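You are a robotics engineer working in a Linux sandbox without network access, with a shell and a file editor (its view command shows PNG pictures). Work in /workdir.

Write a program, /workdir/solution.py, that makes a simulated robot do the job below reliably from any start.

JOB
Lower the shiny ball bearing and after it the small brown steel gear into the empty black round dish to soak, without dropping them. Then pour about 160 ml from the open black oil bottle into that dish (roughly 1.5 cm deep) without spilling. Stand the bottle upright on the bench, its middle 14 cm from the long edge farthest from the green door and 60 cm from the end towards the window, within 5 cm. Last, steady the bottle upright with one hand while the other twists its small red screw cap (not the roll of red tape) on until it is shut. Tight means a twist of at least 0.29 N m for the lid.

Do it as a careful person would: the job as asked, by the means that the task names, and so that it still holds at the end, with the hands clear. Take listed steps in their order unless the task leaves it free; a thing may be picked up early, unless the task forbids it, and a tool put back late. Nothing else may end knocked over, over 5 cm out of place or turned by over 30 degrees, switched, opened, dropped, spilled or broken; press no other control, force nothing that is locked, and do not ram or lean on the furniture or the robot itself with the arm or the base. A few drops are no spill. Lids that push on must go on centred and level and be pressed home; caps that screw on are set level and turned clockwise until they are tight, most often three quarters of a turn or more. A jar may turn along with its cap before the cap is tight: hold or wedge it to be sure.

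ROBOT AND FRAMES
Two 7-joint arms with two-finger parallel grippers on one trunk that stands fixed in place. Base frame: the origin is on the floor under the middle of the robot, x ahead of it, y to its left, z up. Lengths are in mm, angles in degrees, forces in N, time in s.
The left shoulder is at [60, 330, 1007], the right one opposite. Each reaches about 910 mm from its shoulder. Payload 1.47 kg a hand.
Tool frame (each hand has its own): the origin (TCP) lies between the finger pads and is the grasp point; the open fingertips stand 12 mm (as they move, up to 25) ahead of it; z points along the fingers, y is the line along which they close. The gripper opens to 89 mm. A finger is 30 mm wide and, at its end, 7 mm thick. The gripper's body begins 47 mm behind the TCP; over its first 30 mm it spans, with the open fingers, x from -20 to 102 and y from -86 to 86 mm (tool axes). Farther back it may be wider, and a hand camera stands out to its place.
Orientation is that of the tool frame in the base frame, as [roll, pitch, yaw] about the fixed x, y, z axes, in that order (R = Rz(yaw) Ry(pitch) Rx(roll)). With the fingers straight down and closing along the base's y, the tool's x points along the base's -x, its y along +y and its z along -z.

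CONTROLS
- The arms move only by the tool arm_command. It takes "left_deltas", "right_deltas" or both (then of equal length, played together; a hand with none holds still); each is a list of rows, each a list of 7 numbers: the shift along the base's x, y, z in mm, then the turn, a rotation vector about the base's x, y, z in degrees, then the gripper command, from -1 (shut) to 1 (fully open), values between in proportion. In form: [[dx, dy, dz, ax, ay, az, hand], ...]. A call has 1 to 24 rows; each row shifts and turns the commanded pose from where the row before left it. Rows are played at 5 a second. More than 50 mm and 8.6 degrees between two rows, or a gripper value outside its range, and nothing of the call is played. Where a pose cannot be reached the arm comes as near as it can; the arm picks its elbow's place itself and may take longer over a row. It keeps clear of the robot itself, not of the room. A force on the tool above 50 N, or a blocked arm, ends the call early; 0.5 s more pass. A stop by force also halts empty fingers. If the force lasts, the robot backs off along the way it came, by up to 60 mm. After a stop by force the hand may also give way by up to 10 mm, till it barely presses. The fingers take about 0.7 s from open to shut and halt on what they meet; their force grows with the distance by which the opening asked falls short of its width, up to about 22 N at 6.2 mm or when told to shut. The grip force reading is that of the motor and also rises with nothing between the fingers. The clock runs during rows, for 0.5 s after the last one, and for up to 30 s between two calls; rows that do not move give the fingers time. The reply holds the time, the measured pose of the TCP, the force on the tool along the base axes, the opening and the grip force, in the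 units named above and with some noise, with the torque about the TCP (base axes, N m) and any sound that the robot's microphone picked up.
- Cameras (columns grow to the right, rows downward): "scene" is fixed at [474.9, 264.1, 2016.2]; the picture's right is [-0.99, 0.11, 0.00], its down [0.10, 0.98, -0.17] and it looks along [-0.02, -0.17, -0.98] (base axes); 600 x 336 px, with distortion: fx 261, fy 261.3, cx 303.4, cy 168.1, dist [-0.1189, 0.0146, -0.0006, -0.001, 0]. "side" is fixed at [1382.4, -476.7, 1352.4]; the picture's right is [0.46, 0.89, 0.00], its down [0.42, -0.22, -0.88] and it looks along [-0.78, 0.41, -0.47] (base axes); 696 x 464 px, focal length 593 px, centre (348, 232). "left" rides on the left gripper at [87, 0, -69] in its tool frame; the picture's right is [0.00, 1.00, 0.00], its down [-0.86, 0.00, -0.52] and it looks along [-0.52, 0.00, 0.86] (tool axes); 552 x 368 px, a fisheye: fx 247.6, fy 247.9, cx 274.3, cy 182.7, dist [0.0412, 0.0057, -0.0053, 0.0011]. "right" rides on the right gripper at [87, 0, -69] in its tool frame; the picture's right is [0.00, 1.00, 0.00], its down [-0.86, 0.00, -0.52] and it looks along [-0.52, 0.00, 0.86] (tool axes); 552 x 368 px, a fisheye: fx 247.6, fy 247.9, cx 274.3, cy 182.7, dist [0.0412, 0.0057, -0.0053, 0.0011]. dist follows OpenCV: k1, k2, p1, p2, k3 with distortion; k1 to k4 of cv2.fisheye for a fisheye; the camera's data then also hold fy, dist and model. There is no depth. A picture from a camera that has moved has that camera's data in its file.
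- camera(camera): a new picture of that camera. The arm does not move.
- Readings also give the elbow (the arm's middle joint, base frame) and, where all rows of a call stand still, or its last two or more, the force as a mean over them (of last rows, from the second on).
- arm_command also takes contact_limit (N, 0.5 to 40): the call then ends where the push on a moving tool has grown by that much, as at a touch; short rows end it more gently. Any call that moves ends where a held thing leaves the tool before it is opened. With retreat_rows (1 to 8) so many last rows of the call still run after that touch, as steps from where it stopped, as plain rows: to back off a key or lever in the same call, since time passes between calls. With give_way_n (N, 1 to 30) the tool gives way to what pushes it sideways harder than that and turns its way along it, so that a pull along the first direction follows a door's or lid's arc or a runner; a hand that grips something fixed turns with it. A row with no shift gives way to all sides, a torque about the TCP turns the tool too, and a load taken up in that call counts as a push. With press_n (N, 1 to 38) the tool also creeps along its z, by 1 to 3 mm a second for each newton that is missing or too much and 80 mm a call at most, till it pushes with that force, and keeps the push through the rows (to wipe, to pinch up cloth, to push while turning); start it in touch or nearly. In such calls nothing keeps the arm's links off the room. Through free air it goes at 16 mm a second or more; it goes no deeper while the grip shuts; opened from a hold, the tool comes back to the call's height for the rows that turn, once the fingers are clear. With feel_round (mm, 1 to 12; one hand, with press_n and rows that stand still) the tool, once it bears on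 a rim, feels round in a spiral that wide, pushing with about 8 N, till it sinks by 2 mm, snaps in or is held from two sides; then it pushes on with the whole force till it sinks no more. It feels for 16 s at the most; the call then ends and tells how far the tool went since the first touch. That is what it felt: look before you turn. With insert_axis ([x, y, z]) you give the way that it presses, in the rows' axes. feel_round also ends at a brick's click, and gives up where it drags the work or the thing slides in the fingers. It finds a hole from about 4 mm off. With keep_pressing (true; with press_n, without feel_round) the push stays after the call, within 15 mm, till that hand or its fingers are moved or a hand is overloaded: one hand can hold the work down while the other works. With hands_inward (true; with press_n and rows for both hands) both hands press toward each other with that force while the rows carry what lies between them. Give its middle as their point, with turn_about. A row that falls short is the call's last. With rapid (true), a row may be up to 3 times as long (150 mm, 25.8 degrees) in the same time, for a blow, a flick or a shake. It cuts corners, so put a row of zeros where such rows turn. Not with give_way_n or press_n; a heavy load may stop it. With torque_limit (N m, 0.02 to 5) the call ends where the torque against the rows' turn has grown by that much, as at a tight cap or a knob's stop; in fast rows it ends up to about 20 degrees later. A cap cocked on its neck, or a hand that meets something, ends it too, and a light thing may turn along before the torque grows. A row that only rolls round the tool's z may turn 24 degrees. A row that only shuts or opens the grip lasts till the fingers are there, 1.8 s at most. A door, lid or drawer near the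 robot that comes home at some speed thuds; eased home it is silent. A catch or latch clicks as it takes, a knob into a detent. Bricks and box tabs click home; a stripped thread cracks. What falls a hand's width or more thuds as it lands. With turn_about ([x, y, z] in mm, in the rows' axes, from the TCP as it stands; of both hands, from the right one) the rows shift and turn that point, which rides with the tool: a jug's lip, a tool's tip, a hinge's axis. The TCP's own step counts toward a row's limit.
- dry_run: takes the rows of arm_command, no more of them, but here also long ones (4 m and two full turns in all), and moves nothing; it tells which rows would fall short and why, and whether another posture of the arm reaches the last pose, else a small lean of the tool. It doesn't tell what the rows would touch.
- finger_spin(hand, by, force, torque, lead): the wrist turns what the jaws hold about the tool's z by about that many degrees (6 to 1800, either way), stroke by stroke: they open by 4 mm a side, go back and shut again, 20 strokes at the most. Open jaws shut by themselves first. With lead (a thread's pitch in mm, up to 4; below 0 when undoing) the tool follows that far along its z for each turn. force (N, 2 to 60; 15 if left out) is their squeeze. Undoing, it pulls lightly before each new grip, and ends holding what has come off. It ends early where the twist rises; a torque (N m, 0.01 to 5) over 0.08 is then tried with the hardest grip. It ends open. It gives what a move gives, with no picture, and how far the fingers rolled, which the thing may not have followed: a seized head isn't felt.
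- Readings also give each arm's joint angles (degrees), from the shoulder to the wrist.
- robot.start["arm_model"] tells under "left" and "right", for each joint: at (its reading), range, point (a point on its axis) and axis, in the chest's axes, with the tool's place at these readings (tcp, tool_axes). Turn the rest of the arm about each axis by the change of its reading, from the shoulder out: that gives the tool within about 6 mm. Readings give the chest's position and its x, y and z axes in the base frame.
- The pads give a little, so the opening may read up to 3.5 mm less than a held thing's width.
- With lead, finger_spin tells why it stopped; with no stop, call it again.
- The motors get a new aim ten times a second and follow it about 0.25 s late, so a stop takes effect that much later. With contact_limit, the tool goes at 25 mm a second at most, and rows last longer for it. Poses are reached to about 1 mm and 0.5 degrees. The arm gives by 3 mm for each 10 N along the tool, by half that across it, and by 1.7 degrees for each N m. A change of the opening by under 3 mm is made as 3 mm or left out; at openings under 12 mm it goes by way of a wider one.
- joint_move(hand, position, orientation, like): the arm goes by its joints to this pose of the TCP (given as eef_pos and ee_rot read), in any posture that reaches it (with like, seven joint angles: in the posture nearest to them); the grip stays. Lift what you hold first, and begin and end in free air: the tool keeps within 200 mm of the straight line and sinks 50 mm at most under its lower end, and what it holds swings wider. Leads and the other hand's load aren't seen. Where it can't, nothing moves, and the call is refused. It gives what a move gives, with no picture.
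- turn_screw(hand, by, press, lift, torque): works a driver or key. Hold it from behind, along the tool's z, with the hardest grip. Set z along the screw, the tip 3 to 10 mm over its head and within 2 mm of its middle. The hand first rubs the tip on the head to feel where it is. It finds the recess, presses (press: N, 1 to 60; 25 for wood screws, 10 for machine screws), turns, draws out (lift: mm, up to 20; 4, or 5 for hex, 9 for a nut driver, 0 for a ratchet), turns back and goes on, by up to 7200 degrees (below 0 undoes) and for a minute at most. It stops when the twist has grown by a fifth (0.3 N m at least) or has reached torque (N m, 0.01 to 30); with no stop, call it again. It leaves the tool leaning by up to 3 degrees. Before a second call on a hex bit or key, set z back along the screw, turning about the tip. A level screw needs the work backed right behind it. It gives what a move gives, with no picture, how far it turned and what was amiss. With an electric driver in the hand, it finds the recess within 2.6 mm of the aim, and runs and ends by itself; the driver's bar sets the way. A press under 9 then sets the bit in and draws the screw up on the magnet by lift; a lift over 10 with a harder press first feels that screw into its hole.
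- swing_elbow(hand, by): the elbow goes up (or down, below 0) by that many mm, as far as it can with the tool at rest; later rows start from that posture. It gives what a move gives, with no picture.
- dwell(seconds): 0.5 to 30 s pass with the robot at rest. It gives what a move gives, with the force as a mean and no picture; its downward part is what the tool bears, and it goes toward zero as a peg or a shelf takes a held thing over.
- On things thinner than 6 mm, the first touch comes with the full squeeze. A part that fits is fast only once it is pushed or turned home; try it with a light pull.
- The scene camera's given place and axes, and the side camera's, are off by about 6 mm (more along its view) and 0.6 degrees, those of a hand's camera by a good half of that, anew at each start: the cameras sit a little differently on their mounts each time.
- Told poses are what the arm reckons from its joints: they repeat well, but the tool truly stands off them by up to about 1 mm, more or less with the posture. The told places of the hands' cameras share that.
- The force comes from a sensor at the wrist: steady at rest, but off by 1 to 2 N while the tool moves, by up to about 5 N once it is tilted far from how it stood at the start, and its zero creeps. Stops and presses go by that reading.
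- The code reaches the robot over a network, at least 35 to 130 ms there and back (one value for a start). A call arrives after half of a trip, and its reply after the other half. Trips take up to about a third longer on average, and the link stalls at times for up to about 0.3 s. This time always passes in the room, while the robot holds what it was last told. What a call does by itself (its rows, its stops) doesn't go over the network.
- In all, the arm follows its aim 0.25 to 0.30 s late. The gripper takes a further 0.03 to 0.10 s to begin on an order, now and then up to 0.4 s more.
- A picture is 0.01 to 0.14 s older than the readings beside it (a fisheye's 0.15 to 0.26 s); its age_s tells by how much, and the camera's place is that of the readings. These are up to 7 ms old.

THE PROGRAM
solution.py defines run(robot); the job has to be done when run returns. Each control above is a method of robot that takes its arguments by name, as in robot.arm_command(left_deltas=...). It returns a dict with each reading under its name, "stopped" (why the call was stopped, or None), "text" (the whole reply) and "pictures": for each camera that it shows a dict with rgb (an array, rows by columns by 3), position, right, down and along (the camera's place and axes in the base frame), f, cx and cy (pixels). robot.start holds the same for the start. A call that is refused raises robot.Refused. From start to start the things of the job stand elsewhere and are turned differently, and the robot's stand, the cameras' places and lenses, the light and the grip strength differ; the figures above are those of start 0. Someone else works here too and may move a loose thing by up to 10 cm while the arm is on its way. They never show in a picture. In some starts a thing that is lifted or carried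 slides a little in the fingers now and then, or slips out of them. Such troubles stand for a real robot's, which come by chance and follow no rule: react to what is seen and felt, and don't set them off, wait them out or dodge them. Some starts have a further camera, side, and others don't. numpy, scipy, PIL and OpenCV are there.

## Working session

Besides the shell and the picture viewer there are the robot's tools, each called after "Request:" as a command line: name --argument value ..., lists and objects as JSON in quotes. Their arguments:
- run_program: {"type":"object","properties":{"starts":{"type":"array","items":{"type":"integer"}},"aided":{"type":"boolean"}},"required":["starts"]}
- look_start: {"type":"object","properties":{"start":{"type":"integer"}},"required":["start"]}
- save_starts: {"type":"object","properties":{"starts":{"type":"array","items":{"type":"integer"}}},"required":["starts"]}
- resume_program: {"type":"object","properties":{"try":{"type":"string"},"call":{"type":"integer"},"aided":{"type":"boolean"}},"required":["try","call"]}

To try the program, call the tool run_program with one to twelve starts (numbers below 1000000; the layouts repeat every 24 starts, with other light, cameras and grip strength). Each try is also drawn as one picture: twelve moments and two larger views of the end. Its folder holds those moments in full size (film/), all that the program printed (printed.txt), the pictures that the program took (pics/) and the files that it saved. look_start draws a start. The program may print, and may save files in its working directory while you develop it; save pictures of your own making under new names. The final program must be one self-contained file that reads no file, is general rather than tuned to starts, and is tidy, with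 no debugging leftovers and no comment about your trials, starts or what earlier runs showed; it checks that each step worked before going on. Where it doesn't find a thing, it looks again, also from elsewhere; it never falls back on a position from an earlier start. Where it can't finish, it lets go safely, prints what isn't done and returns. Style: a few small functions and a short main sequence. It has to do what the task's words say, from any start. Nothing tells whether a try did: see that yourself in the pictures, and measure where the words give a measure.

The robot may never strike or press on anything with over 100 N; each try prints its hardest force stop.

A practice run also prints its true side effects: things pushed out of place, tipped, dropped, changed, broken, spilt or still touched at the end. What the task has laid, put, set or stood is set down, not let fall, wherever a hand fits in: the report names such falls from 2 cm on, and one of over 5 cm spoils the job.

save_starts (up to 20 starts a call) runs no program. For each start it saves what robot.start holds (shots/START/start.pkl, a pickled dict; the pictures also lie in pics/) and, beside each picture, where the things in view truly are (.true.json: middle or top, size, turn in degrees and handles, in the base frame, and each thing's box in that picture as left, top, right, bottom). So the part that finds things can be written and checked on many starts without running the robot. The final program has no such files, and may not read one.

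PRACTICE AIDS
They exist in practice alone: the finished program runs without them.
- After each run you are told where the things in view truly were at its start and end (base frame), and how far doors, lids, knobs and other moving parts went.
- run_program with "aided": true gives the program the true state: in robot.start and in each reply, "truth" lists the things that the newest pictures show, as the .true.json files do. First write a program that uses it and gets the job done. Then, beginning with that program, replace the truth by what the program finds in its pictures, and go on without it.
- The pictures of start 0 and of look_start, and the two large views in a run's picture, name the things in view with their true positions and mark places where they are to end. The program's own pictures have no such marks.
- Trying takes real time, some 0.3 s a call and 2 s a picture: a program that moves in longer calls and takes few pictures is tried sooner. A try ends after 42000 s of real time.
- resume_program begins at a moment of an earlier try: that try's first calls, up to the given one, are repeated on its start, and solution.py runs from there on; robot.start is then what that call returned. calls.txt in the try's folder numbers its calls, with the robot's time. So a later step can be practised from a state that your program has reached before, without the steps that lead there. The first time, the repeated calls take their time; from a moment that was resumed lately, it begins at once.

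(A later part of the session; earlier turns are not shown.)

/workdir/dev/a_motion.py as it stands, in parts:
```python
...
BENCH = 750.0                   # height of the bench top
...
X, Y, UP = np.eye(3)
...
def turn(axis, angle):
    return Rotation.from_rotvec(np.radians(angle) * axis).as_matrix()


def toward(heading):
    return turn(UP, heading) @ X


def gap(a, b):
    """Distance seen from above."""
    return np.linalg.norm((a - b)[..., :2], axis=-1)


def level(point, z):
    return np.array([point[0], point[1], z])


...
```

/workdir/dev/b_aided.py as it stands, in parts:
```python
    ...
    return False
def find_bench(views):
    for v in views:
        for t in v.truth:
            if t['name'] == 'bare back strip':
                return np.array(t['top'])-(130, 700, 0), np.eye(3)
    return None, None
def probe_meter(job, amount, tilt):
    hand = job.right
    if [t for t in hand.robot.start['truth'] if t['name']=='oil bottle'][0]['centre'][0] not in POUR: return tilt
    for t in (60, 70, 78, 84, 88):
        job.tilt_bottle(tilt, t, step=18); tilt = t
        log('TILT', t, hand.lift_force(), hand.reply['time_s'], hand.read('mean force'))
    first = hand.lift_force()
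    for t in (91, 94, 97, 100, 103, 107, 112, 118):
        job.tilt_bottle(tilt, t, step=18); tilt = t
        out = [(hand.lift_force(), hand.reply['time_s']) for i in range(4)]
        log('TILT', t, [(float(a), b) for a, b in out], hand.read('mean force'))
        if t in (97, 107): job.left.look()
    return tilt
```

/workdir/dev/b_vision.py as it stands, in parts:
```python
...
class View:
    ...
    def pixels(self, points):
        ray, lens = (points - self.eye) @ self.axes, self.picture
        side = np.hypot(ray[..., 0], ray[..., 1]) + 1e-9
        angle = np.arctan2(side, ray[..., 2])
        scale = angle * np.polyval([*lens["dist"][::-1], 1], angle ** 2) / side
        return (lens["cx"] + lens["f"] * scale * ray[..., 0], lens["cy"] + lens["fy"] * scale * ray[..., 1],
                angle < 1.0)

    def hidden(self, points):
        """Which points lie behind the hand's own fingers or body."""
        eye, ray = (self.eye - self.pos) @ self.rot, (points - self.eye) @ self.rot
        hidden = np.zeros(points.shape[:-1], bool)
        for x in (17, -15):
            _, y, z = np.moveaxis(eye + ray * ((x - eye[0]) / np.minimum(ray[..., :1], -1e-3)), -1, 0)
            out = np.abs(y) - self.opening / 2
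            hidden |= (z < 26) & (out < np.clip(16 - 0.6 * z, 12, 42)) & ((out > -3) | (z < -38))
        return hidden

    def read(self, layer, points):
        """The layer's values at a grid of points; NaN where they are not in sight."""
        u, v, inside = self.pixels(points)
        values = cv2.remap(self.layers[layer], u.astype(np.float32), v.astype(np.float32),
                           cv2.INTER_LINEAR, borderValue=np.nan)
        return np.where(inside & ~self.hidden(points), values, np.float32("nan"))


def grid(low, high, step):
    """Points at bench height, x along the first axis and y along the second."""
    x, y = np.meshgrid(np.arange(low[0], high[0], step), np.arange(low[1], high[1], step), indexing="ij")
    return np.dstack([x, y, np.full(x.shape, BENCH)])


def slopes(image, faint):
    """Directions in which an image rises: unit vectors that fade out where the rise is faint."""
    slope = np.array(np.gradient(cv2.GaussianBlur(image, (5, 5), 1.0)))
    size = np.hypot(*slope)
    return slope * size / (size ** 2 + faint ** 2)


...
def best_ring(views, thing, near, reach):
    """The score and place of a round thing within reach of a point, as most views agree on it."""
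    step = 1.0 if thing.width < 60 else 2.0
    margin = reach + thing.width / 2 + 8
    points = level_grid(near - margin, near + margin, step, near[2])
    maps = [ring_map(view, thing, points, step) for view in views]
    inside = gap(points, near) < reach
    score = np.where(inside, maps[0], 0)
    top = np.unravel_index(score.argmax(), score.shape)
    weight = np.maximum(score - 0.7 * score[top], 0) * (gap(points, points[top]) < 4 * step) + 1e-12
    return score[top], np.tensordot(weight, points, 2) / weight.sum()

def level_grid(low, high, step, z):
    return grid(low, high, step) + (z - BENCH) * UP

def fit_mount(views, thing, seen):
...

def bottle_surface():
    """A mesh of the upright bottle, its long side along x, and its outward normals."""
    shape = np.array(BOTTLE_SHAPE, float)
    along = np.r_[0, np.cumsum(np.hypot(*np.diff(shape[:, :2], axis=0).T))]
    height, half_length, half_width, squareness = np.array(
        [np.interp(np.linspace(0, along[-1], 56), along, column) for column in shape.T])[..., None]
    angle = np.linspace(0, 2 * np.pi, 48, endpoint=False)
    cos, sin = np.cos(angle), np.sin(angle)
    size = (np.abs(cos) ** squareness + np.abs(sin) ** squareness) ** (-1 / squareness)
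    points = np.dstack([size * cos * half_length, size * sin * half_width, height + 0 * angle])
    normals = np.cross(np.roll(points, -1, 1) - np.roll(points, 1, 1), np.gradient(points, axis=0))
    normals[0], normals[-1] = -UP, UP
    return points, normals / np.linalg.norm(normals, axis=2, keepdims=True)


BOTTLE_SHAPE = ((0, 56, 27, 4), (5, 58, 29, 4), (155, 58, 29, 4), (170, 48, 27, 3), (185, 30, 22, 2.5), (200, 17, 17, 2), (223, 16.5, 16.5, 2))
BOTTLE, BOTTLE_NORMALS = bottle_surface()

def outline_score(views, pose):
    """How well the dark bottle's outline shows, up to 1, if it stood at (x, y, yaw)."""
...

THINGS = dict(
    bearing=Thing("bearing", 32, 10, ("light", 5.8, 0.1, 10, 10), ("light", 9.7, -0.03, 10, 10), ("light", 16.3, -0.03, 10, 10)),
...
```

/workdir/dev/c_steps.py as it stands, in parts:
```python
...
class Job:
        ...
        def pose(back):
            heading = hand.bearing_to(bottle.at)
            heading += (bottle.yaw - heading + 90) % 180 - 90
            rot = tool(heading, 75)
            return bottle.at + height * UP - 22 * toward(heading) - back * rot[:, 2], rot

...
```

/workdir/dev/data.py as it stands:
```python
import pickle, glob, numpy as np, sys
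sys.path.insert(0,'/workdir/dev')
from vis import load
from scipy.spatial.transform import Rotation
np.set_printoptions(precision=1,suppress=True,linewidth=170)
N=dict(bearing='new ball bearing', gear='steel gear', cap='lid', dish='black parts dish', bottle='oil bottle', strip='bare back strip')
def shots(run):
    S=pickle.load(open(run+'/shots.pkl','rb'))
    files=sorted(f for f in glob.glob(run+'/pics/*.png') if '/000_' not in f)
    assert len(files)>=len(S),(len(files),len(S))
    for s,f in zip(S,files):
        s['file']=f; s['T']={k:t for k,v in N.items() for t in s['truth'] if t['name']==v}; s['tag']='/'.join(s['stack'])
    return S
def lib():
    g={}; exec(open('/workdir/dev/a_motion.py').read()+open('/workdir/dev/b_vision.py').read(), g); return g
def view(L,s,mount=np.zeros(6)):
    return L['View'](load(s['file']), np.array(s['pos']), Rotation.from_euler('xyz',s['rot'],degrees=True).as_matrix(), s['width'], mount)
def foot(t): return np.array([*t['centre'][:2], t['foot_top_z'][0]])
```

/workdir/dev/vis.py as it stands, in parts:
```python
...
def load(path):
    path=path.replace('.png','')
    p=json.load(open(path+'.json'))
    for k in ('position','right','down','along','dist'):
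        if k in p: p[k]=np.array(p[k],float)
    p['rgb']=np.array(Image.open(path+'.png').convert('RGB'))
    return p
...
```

```bash
cd /workdir && python3 - <<'E'
s=open('dev/b_vision.py').read()
s=s.replace("((0, 56, 27, 4), (5, 58, 29, 4), (155, 58, 29, 4), (170, 48, 27, 3), (185, 30, 22, 2.5), (200, 17, 17, 2), (223, 16.5, 16.5, 2))","((0, 55, 26, 4.5), (5, 57, 28, 4.5), (148, 57, 28, 4.5), (170, 45, 27, 4.5),\n                (185, 33, 22, 4), (203, 16, 16, 2), (221, 16, 16, 2))")
s=s.replace('THINGS = dict','''def fit_bottle(views, starts):
    """The score and pose (x, y, yaw) of the bottle's best outline round the best of some poses."""
    start = max(starts, key=lambda pose: outline_score(views, pose))
    fit = minimize(lambda pose: -outline_score(views, pose), start, method="Nelder-Mead", options=dict(
        initial_simplex=start + np.diag([5, 5, 10, 0])[:, :3], xatol=0.3, fatol=0.002))
    return -fit.fun, fit.x


def dark_columns(views, points, count):
    """The places over which all views show dark up to the bottle's neck, darkest first."""
    shades = []
    for view in views:
        bench = np.nanmedian(view.read("light", points))
        shades += [np.tanh((bench - view.read("light", points + h * UP)) / 0.5) for h in (110, 150, 180, 210)]
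    dark, places = np.nansum(shades, axis=0) / (np.isfinite(shades).sum(axis=0) + 4), []
    for _ in range(count):
        places.append(points[np.unravel_index(dark.argmax(), dark.shape)])
        dark[gap(points, places[-1]) < 12] = -1
    return places


THINGS = dict''')
open('dev/b_vision.py','w').write(s)
E
cat > dev/t_bot.py <<'E'
import sys,os,warnings,time; sys.path.insert(0,'dev'); warnings.simplefilter('ignore')
from data import *
L=lib(); MO=pickle.load(open('dev/mounts.pkl','rb')); RUNS=sorted(glob.glob('runs/010_*')); np.set_printoptions(precision=1)
for run in RUNS:
    S=shots(run)[:8]; top=[s['T']['strip']['top'] for s in S if 'strip' in s['T']][0]; e,n=top[0]-130,top[1]-700
    t=[s['T']['bottle'] for s in S if 'bottle' in s['T']][0]; c=foot(t); V=[view(L,s) for s in S]; t0=time.process_time()
    G=L['grid']((e,n+100),(e+350,n+1200),5); P=L['dark_columns'](V,G,10)
    sc,p=L['fit_bottle'](V,[np.r_[q[:2],y] for q in P for y in range(0,180,20)])
    # best false
    G2=G.copy(); far=[q for q in L['dark_columns'](V,G,120) if L['gap'](q,c)>70][:10]
    fs=L['fit_bottle'](V,[np.r_[q[:2],y] for q in far for y in range(0,180,20)])[0] if far else 0
    ms,m=L['best_ring']([V[0]],L['THINGS']['bottle'],L['level'](p,750),12)
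    print(run[-2:],[int(L['gap'](q,c)) for q in P[:4]],f'{sc:.2f} false {fs:.2f}',p[:2]-c[:2],round((p[2]-t['yaw']+90)%180-90,1),f'{time.process_time()-t0:.1f}s')
print('close')
for run in RUNS:
    for s in shots(run):
        if 'bottle' not in s['T'] or not any(k in s['tag'] for k in ('body_grasp/spot','shift_bottle/spot')): continue
        t=s['T']['bottle']; c=foot(t); v=view(L,s,MO.get((run,s['cam']),np.zeros(6)))
        sc,p=L['fit_bottle']([v],[np.r_[c[:2]+(5,-5),t['yaw']+6]])
        ms,m=L['best_ring']([v],L['THINGS']['bottle'],L['level'](p,750),12)
        print(run[-2:],s['cam'][0],(run,s['cam']) in MO,s['tag'][-20:],f'{sc:.2f}',p[:2]-c[:2],round((p[2]-t['yaw']+90)%180-90,1),f'mouth {ms:.2f}',(m-c)[:2])
E
python3 dev/t_bot.py | head -75
```

```text
24 [17, 27, 111, 13] 0.56 false 0.23 [2.6 4.2] -4.7 1.1s
25 [5, 19, 13, 27] 0.60 false 0.17 [1.9 2. ] -1.1 1.0s
26 [11, 8, 8, 23] 0.36 false 0.17 [ 0.7 -0.7] 3.1 1.0s
27 [11, 11, 20, 44] 0.43 false 0.15 [-3.5  7.2] -1.2 1.1s
28 [10, 16, 12, 41] 0.32 false 0.22 [-13.8   2.5] -34.0 0.9s
29 [12, 27, 19, 50] 0.44 false 0.20 [-2.3  3. ] 1.6 1.0s
30 [19, 24, 27, 12] 0.48 false 0.25 [-4.5 -3.1] 7.1 1.0s
31 [11, 14, 26, 38] 0.49 false 0.18 [-0.3  4.7] 2.7 1.0s
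32 [18, 6, 11, 32] 0.50 false 0.21 [ 7.5 -0.5] 0.9 1.1s
33 [17, 2, 22, 14] 0.53 false 0.16 [ 7.8 -2.5] -0.1 1.1s
37 [9, 15, 12, 23] 0.49 false 0.25 [ -0.2 -13.7] -1.0 1.0s
46 [8, 17, 8, 33] 0.41 false 0.14 [-1.8 -1.4] 2.9 1.0s
close
24 l False ift_bottle/spot/look 0.69 [3.3 4.5] 0.3 mouth 0.97 [ 7.1 -4.6]
24 l False ift_bottle/spot/look 0.59 [2.2 3.2] 13.9 mouth 0.95 [7.8 6.9]
24 r True body_grasp/spot/look 0.69 [ 1.8 -2.4] -2.3 mouth 0.27 [11.   1.4]
24 r True body_grasp/spot/look 0.56 [-6.3  5.6] 16.0 mouth 0.00 [-6.8  5.6]
24 l False body_grasp/spot/look 0.71 [ 1.3 11.6] 11.1 mouth 0.00 [ 0.8 11.1]
24 l False body_grasp/spot/look 0.73 [ 1.4 12. ] 11.6 mouth 0.00 [ 0.9 11.5]
24 l False body_grasp/spot/look 0.72 [ 1.  11.8] 11.6 mouth 0.00 [ 0.5 11.3]
24 l False body_grasp/spot/look 0.62 [2.  6.7] 2.1 mouth 0.00 [1.5 6.2]
24 l False body_grasp/spot/look 0.66 [3.2 8.4] 6.4 mouth 0.00 [2.7 7.9]
24 l False body_grasp/spot/look 0.61 [1.9 5.4] 0.5 mouth 0.00 [1.4 4.9]
24 l False body_grasp/spot/look 0.60 [-1.7  9.9] 9.1 mouth 0.00 [-2.2  9.4]
24 l False body_grasp/spot/look 0.56 [0.6 2.7] -2.1 mouth 0.00 [0.1 2.2]
26 l False ift_bottle/spot/look 0.75 [ 4.6 -1.6] 6.5 mouth 0.97 [ 6.8 -6. ]
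26 l False ift_bottle/spot/look 0.69 [2.  2.1] 2.9 mouth 0.97 [6.2 4.1]
26 r True body_grasp/spot/look 0.61 [-2.7  3.5] 12.7 mouth 0.01 [-13.2  -1.6]
26 r True body_grasp/spot/look 0.76 [4.8 1.7] -0.1 mouth 0.00 [4.3 1.2]
26 l False body_grasp/spot/look 0.71 [ 2.7 -1.6] -3.1 mouth 0.00 [ 2.2 -2.1]
26 l False body_grasp/spot/look 0.75 [-0.  7.] 11.5 mouth 0.00 [-0.5  6.5]
27 l False ift_bottle/spot/look 0.51 [ 6.  -3.6] 6.5 mouth 0.94 [ 7.1 -2.8]
27 l False ift_bottle/spot/look 0.54 [ 2.6 -2.8] 9.4 mouth 0.96 [ 5.5 -2.1]
27 r True body_grasp/spot/look 0.56 [-6.2  4.8] 11.2 mouth 0.00 [-6.7  4.3]
27 r True body_grasp/spot/look 0.58 [11.3  1.1] -16.7 mouth 0.00 [10.8  0.6]
27 l False body_grasp/spot/look 0.69 [1.2 6.5] 11.3 mouth 0.00 [0.7 6. ]
27 l False body_grasp/spot/look 0.67 [2.3 3.8] 5.5 mouth 0.00 [1.8 3.3]
28 l False ift_bottle/spot/look 0.68 [-0.5  2.1] -1.7 mouth 0.90 [ 1.8 -3.2]
28 l False ift_bottle/spot/look 0.57 [ 9.2 -0.6] -3.2 mouth 0.73 [-0.3  3. ]
28 l False ift_bottle/spot/look 0.55 [ 2.5 -3.8] 7.3 mouth 0.97 [ 5.8 -5.2]
28 l False ift_bottle/spot/look 0.65 [2.  1.3] -8.1 mouth 0.96 [ 6.5 -0. ]
28 r True body_grasp/spot/look 0.84 [2.9 0.1] -0.5 mouth 0.00 [ 2.4 -0.4]
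28 r True body_grasp/spot/look 0.79 [3.  0.5] -1.0 mouth 0.00 [2.5 0. ]
28 l False body_grasp/spot/look 0.56 [ 4.2 -0.3] -2.5 mouth 0.00 [ 3.7 -0.8]
28 l False body_grasp/spot/look 0.24 [ 4.3 -4.2] 9.9 mouth 0.00 [ 3.8 -4.7]
29 l False ift_bottle/spot/look 0.72 [2.6 4.3] -3.1 mouth 0.97 [6.6 6.9]
29 l False ift_bottle/spot/look 0.78 [ 5.2 -1.4] -2.1 mouth 0.98 [ 7.7 -4.8]
29 r True body_grasp/spot/look 0.58 [-6.5  4.7] 14.3 mouth 0.00 [-7.   4.2]
29 r True body_grasp/spot/look 0.54 [9.9 0.1] -14.2 mouth 0.00 [ 9.4 -0.4]
29 l False body_grasp/spot/look 0.67 [2.7 9.5] 7.5 mouth 0.00 [2.2 9. ]
29 l False body_grasp/spot/look 0.61 [-1.   3.3] 1.1 mouth 0.00 [-1.5  2.8]
30 l False ift_bottle/spot/look 0.65 [ 6.4 -0.7] 13.9 mouth 0.89 [ 9.4 -0. ]
30 l False ift_bottle/spot/look 0.64 [ 2.3 -4.3] 0.5 mouth 0.93 [ 5.5 -6.2]
30 r True body_grasp/spot/look 0.79 [-1.7 -2.4] 1.2 mouth 0.00 [-2.2 -2.9]
30 r True body_grasp/spot/look 0.59 [-4.7  4.6] 13.6 mouth 0.00 [-5.2  4.1]
30 l False body_grasp/spot/look 0.62 [1.7 1.2] 2.6 mouth 0.00 [1.2 0.7]
30 l False body_grasp/spot/look 0.64 [3.8 1.1] 2.8 mouth 0.00 [3.3 0.6]
30 l False body_grasp/spot/look 0.64 [4.3 1.1] 2.8 mouth 0.00 [3.8 0.6]
30 l False body_grasp/spot/look 0.65 [3.4 0.9] 1.5 mouth 0.00 [2.9 0.4]
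30 l False body_grasp/spot/look 0.67 [ 4.1 -0.4] -2.0 mouth 0.00 [ 3.6 -0.9]
30 l False body_grasp/spot/look 0.65 [4.6 0.6] 1.0 mouth 0.00 [4.1 0.1]
30 l False body_grasp/spot/look 0.64 [3.9 6.3] 9.0 mouth 0.00 [3.4 5.8]
30 l False body_grasp/spot/look 0.63 [1.7 0.8] 1.5 mouth 0.00 [1.2 0.3]
31 l False ift_bottle/spot/look 0.72 [4.7 3.3] -0.8 mouth 0.94 [8.8 4.1]
31 l False ift_bottle/spot/look 0.72 [4.2 0. ] 0.2 mouth 0.96 [ 8.1 -1.7]
31 r True body_grasp/spot/look 0.77 [ 1.7 -3.2] -1.1 mouth 0.00 [ 1.2 -3.7]
31 r True body_grasp/spot/look 0.83 [ 1.5 -2.9] -2.7 mouth 0.00 [ 1.  -3.4]
31 l False body_grasp/spot/look 0.50 [0.6 6.1] 20.4 mouth 0.00 [0.1 5.6]
31 l False body_grasp/spot/look 0.69 [3.2 1.9] -3.1 mouth 0.00 [2.7 1.4]
32 l False ift_bottle/spot/look 0.57 [5.2 0.5] 9.4 mouth 0.97 [6.2 1.2]
32 l False ift_bottle/spot/look 0.60 [-1.2 -4.2] 11.0 mouth 0.98 [ 0.9 -6.9]
32 l False ift_bottle/spot/look 0.59 [-0.8 -2. ] 37.1 mouth 0.98 [ 3.6 -5.5]
32 l False ift_bottle/spot/look 0.56 [-0.2  0.1] 40.6 mouth 0.96 [ 5.  -1.2]
32 r True body_grasp/spot/look 0.85 [ 1.2 -2.2] -0.1 mouth 0.06 [-9.6 -5.3]
32 r True body_grasp/spot/look 0.85 [4.3 0.7] -0.8 mouth 0.00 [3.8 0.2]
```

```bash
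cd /workdir && cat > dev/t_shape.py <<'E'
import sys,os,warnings; sys.path.insert(0,'dev'); warnings.simplefilter('ignore')
from data import *
import cv2
from PIL import Image
L=lib(); MO=pickle.load(open('dev/mounts.pkl','rb')); RUNS=sorted(glob.glob('runs/010_*'))
T=[]
for r,tag,i in ((29,'body_grasp',0),(29,'body_grasp',1),(27,'body_grasp',1),(31,'body_grasp',0),(32,'shift_bottle',2),(32,'shift_bottle',3),(30,'shift_bottle',0),(28,'survey',6),(28,'survey',7),(28,'survey',2),(31,'body_grasp',2),(24,'shift_bottle',1)):
    run=f'runs/010_start{r}'; s=[x for x in shots(run) if tag in x['tag']][i]
    v=view(L,s,MO.get((run,s['cam']),np.zeros(6))); t=s['T']['bottle']; R=L['turn'](L['UP'],t['yaw']); P=foot(t)+L['BOTTLE'].reshape(-1,3)@R.T; Nn=L['BOTTLE_NORMALS'].reshape(-1,3)@R.T
    rr=P-v.eye; e=np.abs((rr*Nn).sum(1))/np.linalg.norm(rr,axis=1)<.06; u,w,_=v.pixels(P[e]); U,W,_=v.pixels(P)
    im=(255*np.clip(v.picture['rgb']/140.,0,1)**.6).astype(np.uint8)
    h=max(np.ptp(U),np.ptp(W))/2+15; cu,cw=(U.max()+U.min())/2,(W.max()+W.min())/2; k=190/h
    im=cv2.warpAffine(im,np.array([[k,0,190-k*cu],[0,k,190-k*cw]]),(380,380),flags=cv2.INTER_CUBIC)
    for a,b in zip(u,w): cv2.circle(im,(int(round(190+k*(a-cu))),int(round(190+k*(b-cw)))),0,(0,255,0),-1)
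    cv2.putText(im,f"{r} {s['cam']} {L['outline_score']([v],np.r_[foot(t)[:2],t['yaw']]):.2f}",(2,12),0,.45,(255,255,0)); T.append(im)
Image.fromarray(np.vstack([np.hstack(T[i:i+4]) for i in range(0,12,4)])).save('pics/m5.png')
E
python3 dev/t_shape.py
```

```text
(no output)
```

View /workdir/pics/m5.png

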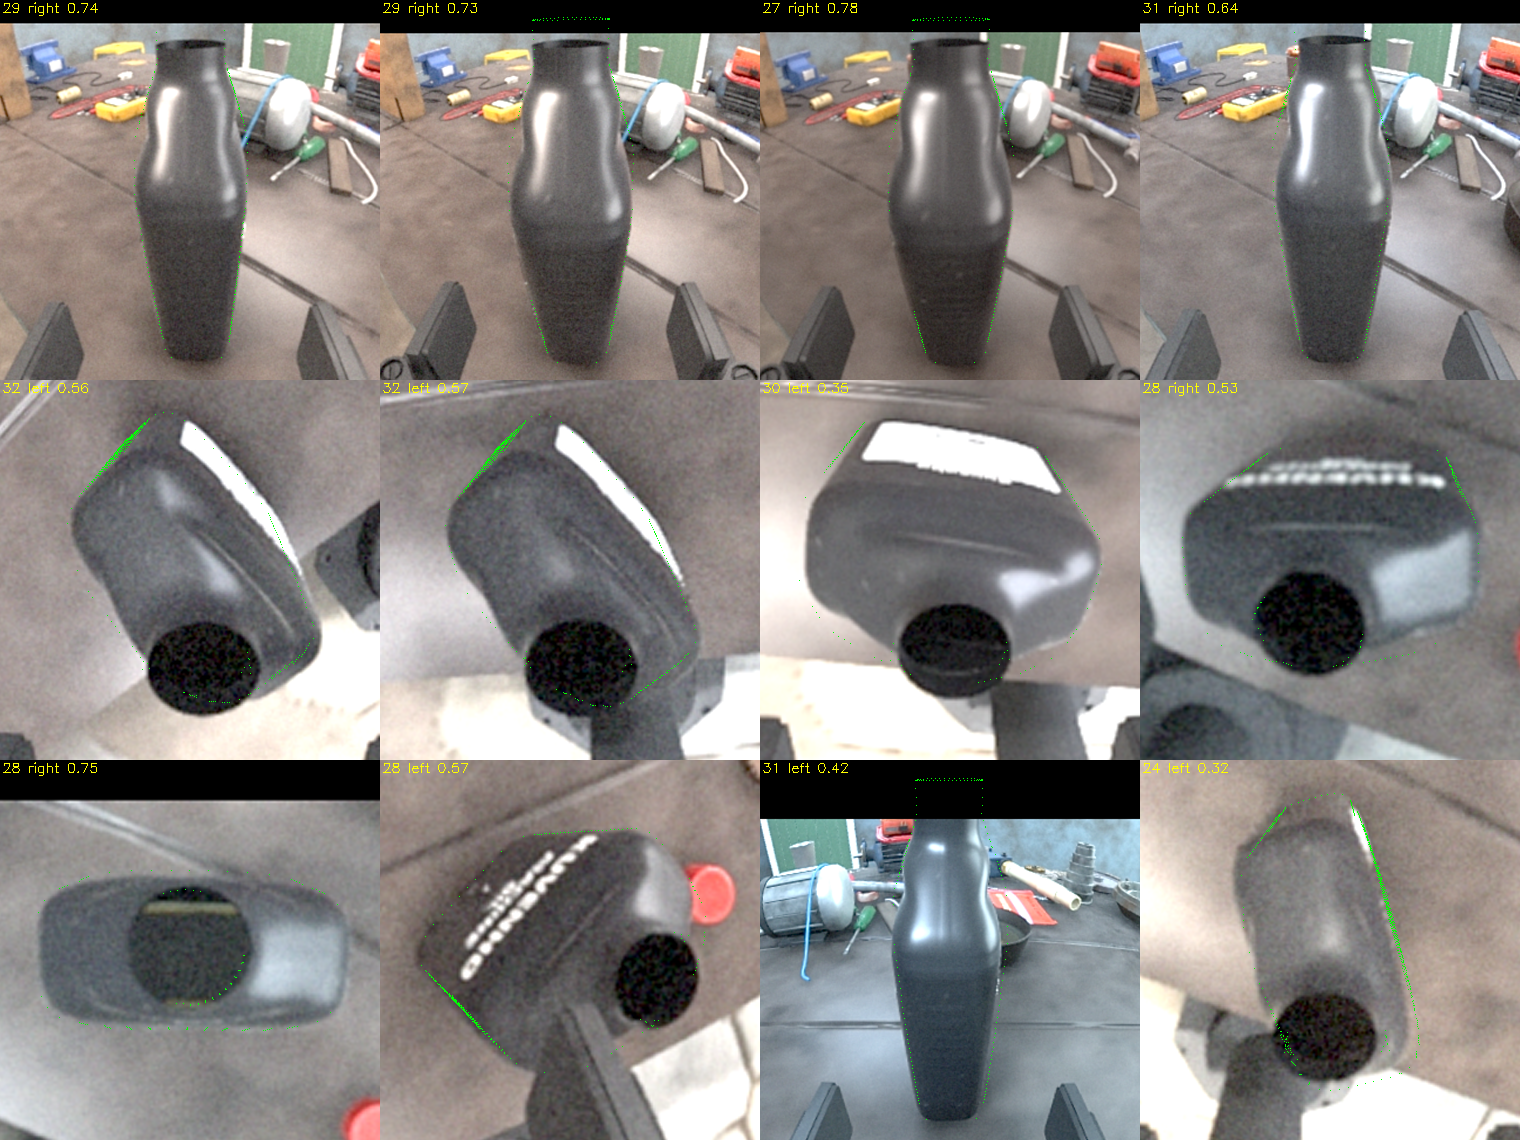

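```bash
cd /workdir && python3 - <<'E'
s=open('dev/b_vision.py').read()
a=s.index('def bottle_surface'); b=s.index('def dark_columns')
s=s[:a]+'''def section(height, half_length, half_width, squareness):
    """A level cut through the upright bottle, its long side along x."""
    rim = np.array([toward(heading) for heading in range(0, 360, 10)])
    rim /= np.linalg.norm(rim, ord=squareness, axis=1, keepdims=True)
    return rim * (half_length, half_width, 0) + height * UP


BOTTLE = np.array([section(*cut) for cut in ((0, 57, 28, 4.5), (150, 57.5, 28.5, 4.5), (170, 45, 26, 4.5),
                                             (185, 32, 21, 4), (203, 16.5, 16.5, 2), (223, 16.5, 16.5, 2))])


def outline_scorer(view, near):
    """A function that tells how well the dark bottle's outline shows for a pose (x, y, yaw)."""
    middle = level(near, BENCH + 150)
    distance = np.linalg.norm(middle - view.eye)
    axes = Rotation.align_vectors([middle - view.eye], [UP])[0].as_matrix()
    screen = (grid((-190, -190), (190, 190), 1) - BENCH * UP) @ axes.T + middle
    rise = slopes(view.read("light", screen), FAINT, BLUR)

    def score(pose):
        rays = (level(pose, BENCH) + BOTTLE @ turn(UP, pose[2]).T - view.eye) @ axes
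        marks = np.int32(16 * (190 + distance * rays[..., 1::-1] / rays[..., 2:]))
        shape = np.zeros(screen.shape[:2], np.uint8)
        for pair in zip(marks, marks[1:]):
            cv2.fillConvexPoly(shape, cv2.convexHull(np.vstack(pair)), 1, shift=4)
        outline = cv2.findContours(shape, cv2.RETR_EXTERNAL, cv2.CHAIN_APPROX_NONE)[0][0][:, 0]
        along = np.roll(outline, -3, axis=0) - np.roll(outline, 3, axis=0)
        rows, columns = rise[:, outline[:, 1], outline[:, 0]]
        match = (rows * along[:, 0] - columns * along[:, 1]) / (np.hypot(*along.T) + 1e-9)
        return np.nansum(match) / max(np.isfinite(match).sum(), 0.5 * len(match))

    return score


def fit_bottle(views, near, reach, yaws):
    """The score and pose (x, y, yaw) of the bottle's best outline within reach of a place."""
    scorers = [outline_scorer(view, near) for view in views]
    shifts = np.linspace(-reach, reach, 2 * int(reach / 4) + 1)
    poses = [np.array([near[0] + x, near[1] + y, yaw]) for x in shifts for y in shifts for yaw in yaws]
    for step in (2.0, 1.0, 0.5, 0.0):
        scores = [np.mean([score(pose) for score in scorers]) for pose in poses]
        best = poses[np.argmax(scores)]
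        poses = best + (np.array(list(np.ndindex(3, 3, 5))) - (1, 1, 2)) * step * (reach > 0, reach > 0, 1.5)
    return max(scores), best


FAINT, BLUR = 0.03, 1.5
'''+s[b:]
s=s.replace('''def slopes(image, faint):''','''def slopes(image, faint, blur=1.0):''').replace("cv2.GaussianBlur(image, (5, 5), 1.0)","cv2.GaussianBlur(image, (int(2 * blur) * 2 + 1,) * 2, blur)")
open('dev/b_vision.py','w').write(s)
E
cat > dev/t_bot.py <<'E'
import sys,os,warnings,time; sys.path.insert(0,'dev'); warnings.simplefilter('ignore')
from data import *
L=lib(); MO=pickle.load(open('dev/mounts.pkl','rb')); RUNS=sorted(glob.glob('runs/010_*')); np.set_printoptions(precision=1)
D={'top':[], 'sideR':[], 'sideL':[]}
for run in RUNS:
    for s in shots(run):
        if 'bottle' not in s['T'] or not any(k in s['tag'] for k in ('body_grasp/spot','shift_bottle/spot')): continue
        t=s['T']['bottle']; c=foot(t); v=view(L,s,MO.get((run,s['cam']),np.zeros(6)))
        if 'shift' in s['tag']: D['top'].append((v,c,t['yaw'],run))
        elif s['cam']=='right': D['sideR'].append((v,c,t['yaw'],run))
for L['FAINT'],L['BLUR'] in ((.03,1.5),(.015,1.5),(.015,2.5),(.06,1.5)):
    R=[];t0=time.process_time()
    for v,c,y,run in D['top']:
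        m=L['best_ring']([v],L['THINGS']['bottle'],c,15)[1]
        sc,p=L['fit_bottle']([v],m,4,range(0,180,6)); R.append((sc,(p[2]-y+90)%180-90))
    R=np.array(R); print(L['FAINT'],L['BLUR'],'top',len(R),np.percentile(R[:,0],[0,50])*100,np.round(R[:,1]).astype(int),(time.process_time()-t0)/len(R))
    R=[];t0=time.process_time()
    for v,c,y,run in D['sideR']:
        sc,p=L['fit_bottle']([v],c+(3,-3,0),10,y+np.arange(-17,18,5)); d=(np.r_[p[:2],750]-c)@L['turn'](L['UP'],y); R.append((sc,(p[2]-y+90)%180-90,*d[:2]))
    R=np.array(R); print('  side',len(R),np.percentile(R[:,0],[0,50])*100,'yaw',np.percentile(R[:,1],[0,50,100]),'long',np.percentile(R[:,2],[0,50,100]),'lat',np.percentile(R[:,3],[0,50,100]),(time.process_time()-t0)/len(R))
E
python3 dev/t_bot.py
```

```text
0.03 1.5 top 26 [44.1 59.3] [-8 -6 -4 -5  6  4 -1 -6  7  6 13  4 10 -2 10 -5  6  4  5  9 -8  5 24 29 -2 -6] 0.16800715338461542
  side 22 [70.6 77.5] yaw [-1.5  0.   1.5] long [-3.7  0.1  2.4] lat [-2.8  0.2  1.9] 0.1369336517727273
0.015 1.5 top 26 [51.2 70.5] [-7 -5 -8 -6  5  4  0 -2  6  6 16  6 10 -4  7 -5  6  4  5  9 -8  6 26 29  2 -4] 0.16345430730769228
  side 22 [74.6 82.5] yaw [-2.2  0.   1.5] long [-3.7 -0.4  2.9] lat [-2.8 -0.1  1.9] 0.12837446177272727
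0.015 2.5 top 26 [53.1 73.7] [-10  -7  -5  -9   4   5   1   0   6   6  29  -4   8   1   9  -3   8   5  16  -4 -14   6  25   2   1  -4] 0.15671064992307693
  side 22 [74.8 82.6] yaw [-2.   0.5  3. ] long [-3.7 -0.   4.2] lat [-2.5  0.1  2.1] 0.13094604045454553
0.06 1.5 top 26 [36.3 45.6] [ -6  -6  -3  -5   4   4  -3  -4   7   7  15   3   8  -3  10   2   6   5 -32   6  14   5   0  29  -3  -4] 0.1551915087692308
  side 22 [61.6 66.3] yaw [-1.2  0.2  1.5] long [-3.9 -0.4  2.8] lat [-2.8 -0.1  1.9] 0.12961661681818173
```

```bash
cd /workdir && python3 - <<'E'
s=open('dev/b_vision.py').read()
a=s.index('def outline_scorer'); b=s.index('THINGS = dict')
s=s[:a]+'''def outline_reader(view, near):
    """A function that tells for a pose (x, y, yaw) how dark-on-light each bit of the outline is."""
    middle = level(near, BENCH + 150)
    distance = np.linalg.norm(middle - view.eye)
    axes = Rotation.align_vectors([middle - view.eye], [UP])[0].as_matrix()
    screen = grid((-190, -190), (190, 190), 1, 0) @ axes.T + middle
    rise = slopes(view.read("light", screen), 0.02, 1.5)

    def read(pose):
        rays = (level(pose, BENCH) + BOTTLE @ turn(UP, pose[2]).T - view.eye) @ axes
        marks = np.int32(16 * (190 + distance * rays[..., 1::-1] / rays[..., 2:]))
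        shape = np.zeros(screen.shape[:2], np.uint8)
        for pair in zip(marks, marks[1:]):
            cv2.fillConvexPoly(shape, cv2.convexHull(np.vstack(pair)), 1, shift=4)
        outline = cv2.findContours(shape, cv2.RETR_EXTERNAL, cv2.CHAIN_APPROX_NONE)[0][0][:, 0]
        along = np.roll(outline, -3, axis=0) - np.roll(outline, 3, axis=0)
        rows, columns = rise[:, outline[:, 1], outline[:, 0]]
        return (rows * along[:, 0] - columns * along[:, 1]) / (np.hypot(*along.T) + 1e-9)

    return read


def fit_bottle(views, near, yaws):
    """The score and pose (x, y, yaw) of the bottle's best outline close to a place."""
    readers = [outline_reader(view, near) for view in views]

    def score(pose):
        match = np.concatenate([read(pose) for read in readers])
        return np.nansum(match) / max(np.isfinite(match).sum(), 300)

    shifts = range(-15, 16, 5)
    best = max(([near[0] + x, near[1] + y, yaw] for x in shifts for y in shifts for yaw in yaws), key=score)
    for step in (3.0, 2.0, 1.0, 0.5):
        best = max(best + (np.array(list(np.ndindex(3, 3, 5))) - (1, 1, 2)) * step, key=score)
    return score(best), best


def dark_columns(views, points):
    """For each point, how surely all views show dark over it, up to the bottle's neck."""
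    shades = []
    for view in views:
        bench = np.nanmedian(view.read("light", points))
        shades += [np.tanh((bench - view.read("light", points + h * UP)) / 0.5) for h in (110, 150, 180, 210)]
    return np.nansum(shades, axis=0) / (np.isfinite(shades).sum(axis=0) + 4)


def peaks(scores, points, count):
    """The best points of a map, best first, each well away from the better ones."""
    scores = scores.copy()
    for _ in range(count):
        best = np.unravel_index(scores.argmax(), scores.shape)
        yield scores[best], points[best]
        scores[gap(points, points[best]) < 22] = -1


'''+s[b:]
s=s.replace('''def grid(low, high, step):
    """Points at bench height, x along the first axis and y along the second."""''','''def grid(low, high, step, z=BENCH):
    """Level points, x along the first axis and y along the second."""''').replace("np.full(x.shape, BENCH)","np.full(x.shape, z)")
s=s.replace("level_grid(near - margin","grid(near - margin").replace('''def level_grid(low, high, step, z):
    return grid(low, high, step) + (z - BENCH) * UP
''','')
open('dev/b_vision.py','w').write(s)
E
cat > dev/t_bot.py <<'E'
import sys,os,warnings,time; sys.path.insert(0,'dev'); warnings.simplefilter('ignore')
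from data import *
L=lib(); MO=pickle.load(open('dev/mounts.pkl','rb')); RUNS=sorted(glob.glob('runs/010_*'))+['runs/009_start14']; np.set_printoptions(precision=1)
for run in RUNS:
    S=shots(run)[:8]; top=[s['T']['strip']['top'] for s in S if 'strip' in s['T']][0]; e,n=top[0]-130,top[1]-700
    t=[s['T']['bottle'] for s in S if 'bottle' in s['T']][0]; c=foot(t); V=[view(L,s) for s in S]; t0=time.process_time()
    G=L['grid']((e,n+100),(e+350,n+1200),5); D=cv=L['dark_columns'](V,G)
    import cv2; D=cv2.GaussianBlur(D,(0,0),2)
    out=[]
    for d,q in L['peaks'](D,G,3):
        sc,p=L['fit_bottle'](V,q,range(0,180,15)); out.append(f"[{d:.2f} d{L['gap'](q,c):.0f} {sc:.2f} {p[:2]-c[:2]} {(p[2]-t['yaw']+90)%180-90:.0f}]")
    q=[q for d,q in L['peaks'](D,G,30) if L['gap'](q,c)>90][0]
    print(run[-2:],*out,'false %.2f'%L['fit_bottle'](V,q,range(0,180,15))[0],f'{time.process_time()-t0:.1f}s')
E
python3 dev/t_bot.py
```

```text
24 [0.47 d113 0.22 [-60.   87.5] 1] [0.47 d14 0.57 [2.  5.5] -6] [0.44 d72 0.33 [ 25.5 -33.5] -20] false 0.22 9.3s
25 [0.64 d13 0.65 [ 3.  -2.5] -2] [0.60 d37 0.32 [10.5 35. ] -56] [0.56 d14 0.65 [ 3.  -5.5] -2] false 0.28 9.1s
26 [0.61 d11 0.48 [1. 4.] -2] [0.52 d30 0.33 [-25.   42.5] -50] [0.46 d15 0.51 [  1.  -12.5] -5] false 0.17 8.8s
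27 [0.60 d5 0.56 [-2.  -1.5] 0] [0.56 d29 0.49 [-4.  9.] -8] [0.52 d18 0.56 [-1.5 -2.5] 0] false 0.22 8.8s
28 [0.63 d13 0.65 [2. 3.] -1] [0.58 d35 0.46 [-2.5  9.5] 3] [0.52 d14 0.65 [2.  2.5] -2] false 0.33 9.0s
29 [0.66 d16 0.68 [-1.  4.] 0] [0.58 d41 0.26 [-20.  36.] -4] [0.53 d6 0.69 [-1.   4.5] 0] false 0.27 8.7s
30 [0.49 d23 0.49 [ 4.5 -0.5] 0] [0.47 d10 0.53 [ 5. -3.] 2] [0.45 d47 0.24 [ 2.5 25. ] -74] false 0.23 8.8s
31 [0.58 d6 0.60 [1.  6.5] 2] [0.55 d21 0.60 [0.5 6.5] 1] [0.51 d26 0.47 [  0.5 -11.5] 9] false 0.16 9.0s
32 [0.55 d8 0.60 [4. 1.] 3] [0.47 d30 0.53 [1.5 4.5] -2] [0.45 d327 0.26 [ 291.  -139.5] -80] false 0.26 9.0s
33 [0.59 d8 0.60 [ 8.  -2.5] 1] [0.47 d28 0.60 [ 8. -3.] 1] [0.46 d19 0.46 [ 3.5 -4.5] 8] false 0.22 8.9s
37 [0.66 d9 0.65 [ 0.5 -4.5] -0] [0.57 d25 0.34 [-21.5 -19.5] -76] [0.56 d18 0.47 [ 0.5 -0.5] 32] false 0.28 8.9s
46 [0.55 d11 0.48 [-2.5  1. ] -4] [0.44 d34 0.33 [ 2. 10.] 24] [0.44 d115 0.15 [ 53.  -95.5] 50] false 0.15 9.3s
14 [0.66 d10 0.42 [ 6. 10.] 11] [0.60 d33 0.39 [1.  7.5] -7] [0.59 d15 0.43 [5. 9.] 9] false 0.22 9.3s
```

```bash
cd /workdir && python3 - <<'E'
s=open('dev/b_vision.py').read()
s=s.replace('THINGS = dict','''def find_bench(views):
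    """The bench's corner between its near edge and its window end, and its axes; None if unclear."""
    def near_edge(angle):
        points = grid((300, -400), (750, 500), 4) @ turn(UP, angle).T
        images = np.array([view.read("light", points) for view in views])
        steps = [np.tanh((images[:, 5 - d:-5 - d] - np.roll(images, -d, 1)[:, 5:-5]) / 0.4) for d in (1, 3, 5)]
        darkens = np.nansum(steps, axis=(0, 1, 3)) / (np.isfinite(steps).sum(axis=(0, 1, 3)) + 200)
        return darkens.max(), 320 + 4 * darkens.argmax(), angle

    clear, edge, angle = max(near_edge(angle) for angle in range(-14, 15))
    axes = turn(UP, angle)
    points = grid((edge + 10, -900), (edge + 360, -350), 2) @ axes.T
    across = np.array([slopes(view.read("light", points), 0.03)[1] for view in views])
    lines = cv2.dilate(np.abs(across).reshape(-1, across.shape[2]), np.ones((1, 1)))
    lines = np.abs(np.nansum(across, axis=1)).sum(axis=0) / (np.isfinite(across).sum(axis=(0, 1)) + 40)
    return clear, edge, angle, lines


THINGS = dict''')
open('dev/b_vision.py','w').write(s)
E
cat > dev/t_bench.py <<'E'
import sys,os,warnings,time; sys.path.insert(0,'dev'); warnings.simplefilter('ignore')
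from data import *
import cv2
from PIL import Image
L=lib(); RUNS=sorted(glob.glob('runs/010_*'))+['runs/009_start14']; T=[]
for run in RUNS:
    S=shots(run)[:8]; top=[s['T']['strip']['top'] for s in S if 'strip' in s['T']][0]; e,n=top[0]-130,top[1]-700
    V=[view(L,s) for s in S]; t0=time.process_time()
    c,edge,a,lines=L['find_bench'](V); y=-900+2*np.arange(len(lines))-n
    print(run[-2:],f'{c:.2f}',edge-e,a,'end true %.2f @%d'%(lines[abs(y)<20].max(),y[abs(y)<20][lines[abs(y)<20].argmax()]),'outer %.2f'%lines[y<-20].max(),'inner %.2f'%lines[y>20].max(),f'{time.process_time()-t0:.1f}s')
    G=L['grid']((e-60,n-200),(e+400,n+260),2)
    if len(T)<18: T+=[np.nan_to_num((v.read('light',G)-3)*100).clip(0,255).astype(np.uint8) for v in V[4:7]]
Image.fromarray(np.vstack([np.hstack(T[i:i+6]) for i in range(0,18,6)])).save('pics/m1.png')
E
python3 dev/t_bench.py
```

```text
24 0.28 -18.0 5 end true 0.12 @-12 outer 0.25 inner 0.40 0.5s
25 0.29 6.0 -1 end true 0.61 @18 outer 0.16 inner 0.57 0.5s
26 0.33 -8.0 3 end true 0.10 @2 outer 0.43 inner 0.46 0.5s
27 0.33 -12.0 3 end true 0.29 @-18 outer 0.44 inner 0.46 0.5s
28 0.34 -12.0 3 end true 0.16 @-18 outer 0.42 inner 0.45 0.5s
29 0.32 -8.0 2 end true 0.52 @-8 outer 0.11 inner 0.52 0.5s
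30 0.37 6.0 0 end true 0.71 @-6 outer 0.11 inner 0.50 0.5s
31 0.30 -12.0 3 end true 0.15 @-6 outer 0.50 inner 0.41 0.5s
32 0.26 -46.0 6 end true 0.31 @18 outer 0.24 inner 0.39 0.5s
33 0.29 -4.0 3 end true 0.11 @8 outer 0.39 inner 0.43 0.6s
37 0.34 -8.0 3 end true 0.13 @2 outer 0.48 inner 0.49 0.5s
46 0.30 14.0 -3 end true 0.07 @18 outer 0.16 inner 0.49 0.5s
14 0.26 14.0 -2 end true 0.08 @-4 outer 0.14 inner 0.52 0.5s
```

View /workdir/pics/m1.png

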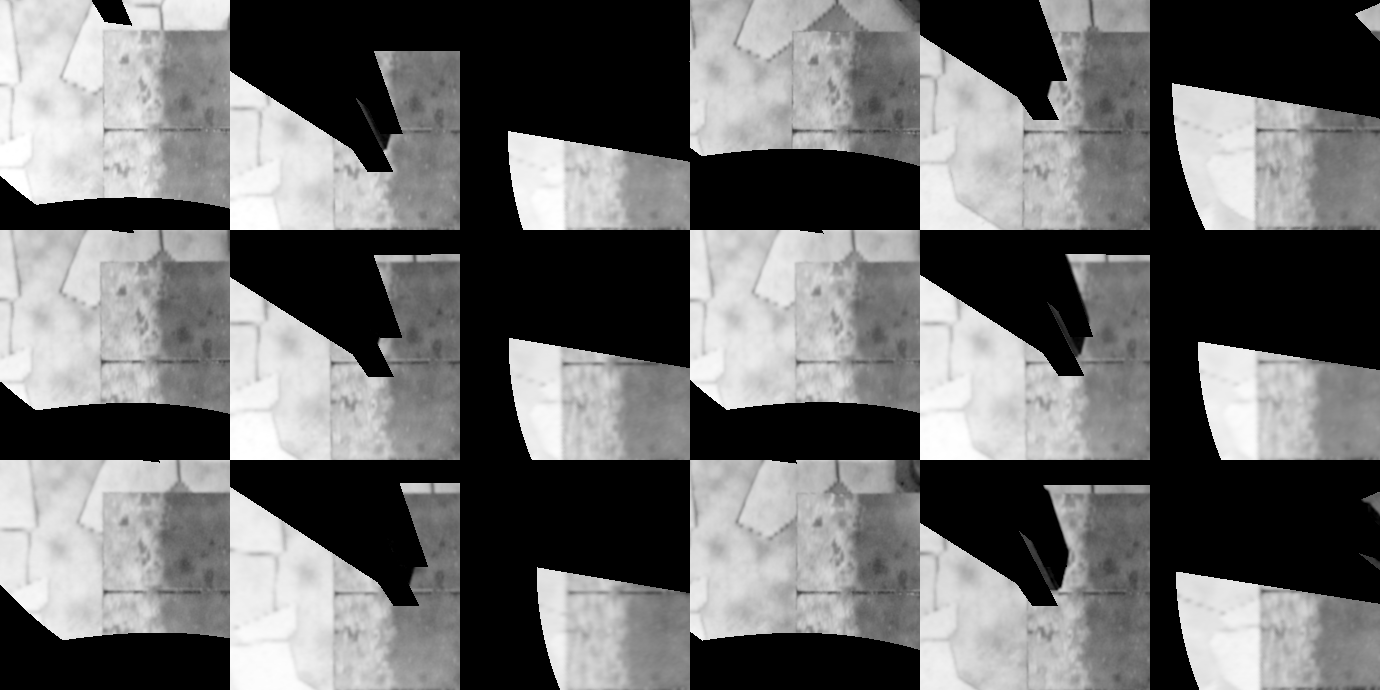

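```bash
cd /workdir && cat > dev/t_b2.py <<'E'
import sys,os,warnings,time; sys.path.insert(0,'dev'); warnings.simplefilter('ignore')
from data import *
import cv2
from PIL import Image
L=lib(); T=[]
for run in ('runs/010_start32','runs/010_start46'):
    S=shots(run)[:8]; top=[s['T']['strip']['top'] for s in S if 'strip' in s['T']][0]; e,n=top[0]-130,top[1]-700
    V=[view(L,s) for s in S]
    G=L['grid']((e-150,-750),(e+250,650),3.5)
    T+=[np.nan_to_num((v.read('light',G)-2.5)*80).clip(0,255).astype(np.uint8) for v in V]
Image.fromarray(np.vstack([np.hstack(T[i:i+4]) for i in range(0,16,4)])).save('pics/m1.png')
E
python3 dev/t_b2.py
```

```text
(no output)
```

View /workdir/pics/m1.png

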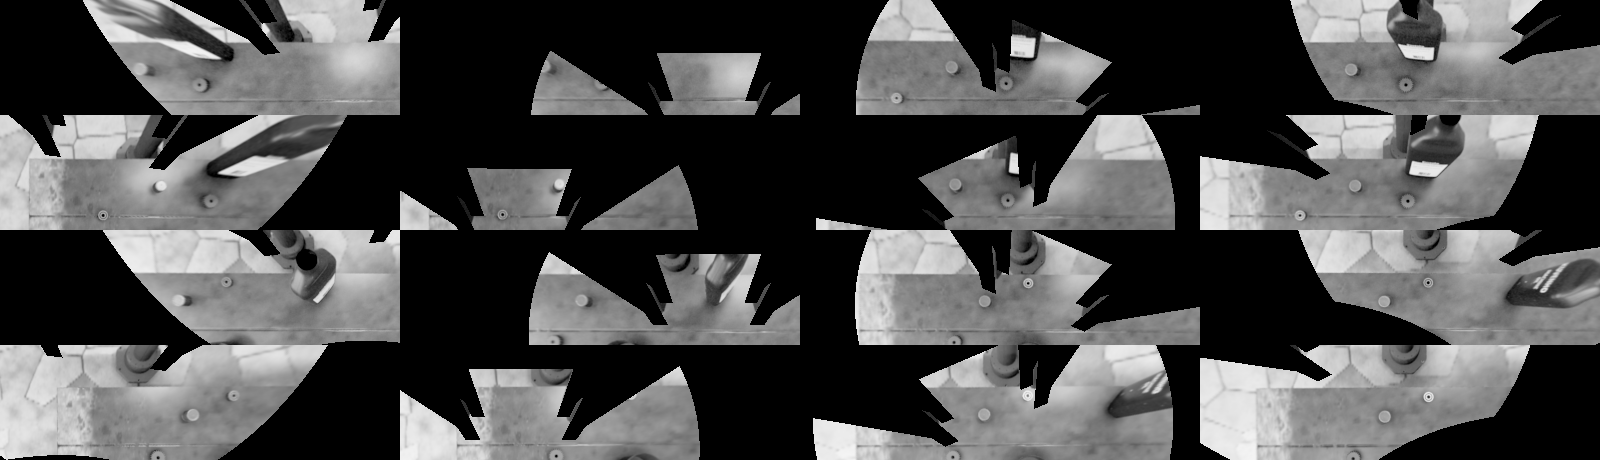

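```bash
cd /workdir && sed -i 's/for x in (17, -15):/for x in (17, 6, -5, -16):/' dev/b_vision.py && cat > dev/t_b2.py <<'E'
import sys,os,warnings,time; sys.path.insert(0,'dev'); warnings.simplefilter('ignore')
from data import *
L=lib(); np.set_printoptions(precision=2)
run='runs/010_start32'
S=shots(run)[:8]; V=[view(L,s) for s in S]
G=L['grid']((410,-400),(490,500),4)
for v in V:
    im=v.read('light',G); print(np.nanmean(im,1), np.isfinite(im).sum(1)[10])
E
python3 dev/t_b2.py
```

```text
[4.25 4.25 4.26 4.28 4.29 4.31 4.36 4.4  4.44 4.45 4.32 4.28 4.3  4.31 4.31 4.31 4.33 4.34 4.34 4.33] 199
[ nan  nan  nan  nan  nan  nan  nan  nan  nan  nan  nan  nan  nan  nan  nan  nan  nan 4.13 4.14 4.41] 0
[4.17 4.27 4.39 4.57 4.66 4.78 4.94 4.93 4.66 4.32 4.24 4.26 4.27 4.3  4.31 4.32 4.35 4.35 4.35 4.37] 102
[4.48 4.43 4.4  4.38 4.36 4.35 4.34 4.35 4.34 4.23 4.07 4.15 4.3  4.38 4.48 4.5  4.51 4.5  4.48 4.46] 179
[3.87 3.84 3.84 3.85 3.85 3.85 3.84 3.83 3.94 4.07 4.19 4.33 4.36 4.37 4.38 4.38 4.38 4.39 4.4  4.42] 175
[ nan  nan  nan  nan  nan  nan  nan  nan  nan  nan  nan  nan  nan  nan  nan  nan  nan 4.02 4.05 4.02] 0
[4.64 4.64 4.64 4.63 4.61 4.62 4.7  4.73 4.72 4.7  4.67 4.43 4.19 4.16 4.16 4.16 4.16 4.16 4.16 4.17] 126
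[4.4  4.35 4.29 4.25 4.22 4.2  4.18 4.17 4.17 4.16 4.12 3.99 3.97 4.08 4.23 4.29 4.37 4.38 4.38 4.38] 180
```

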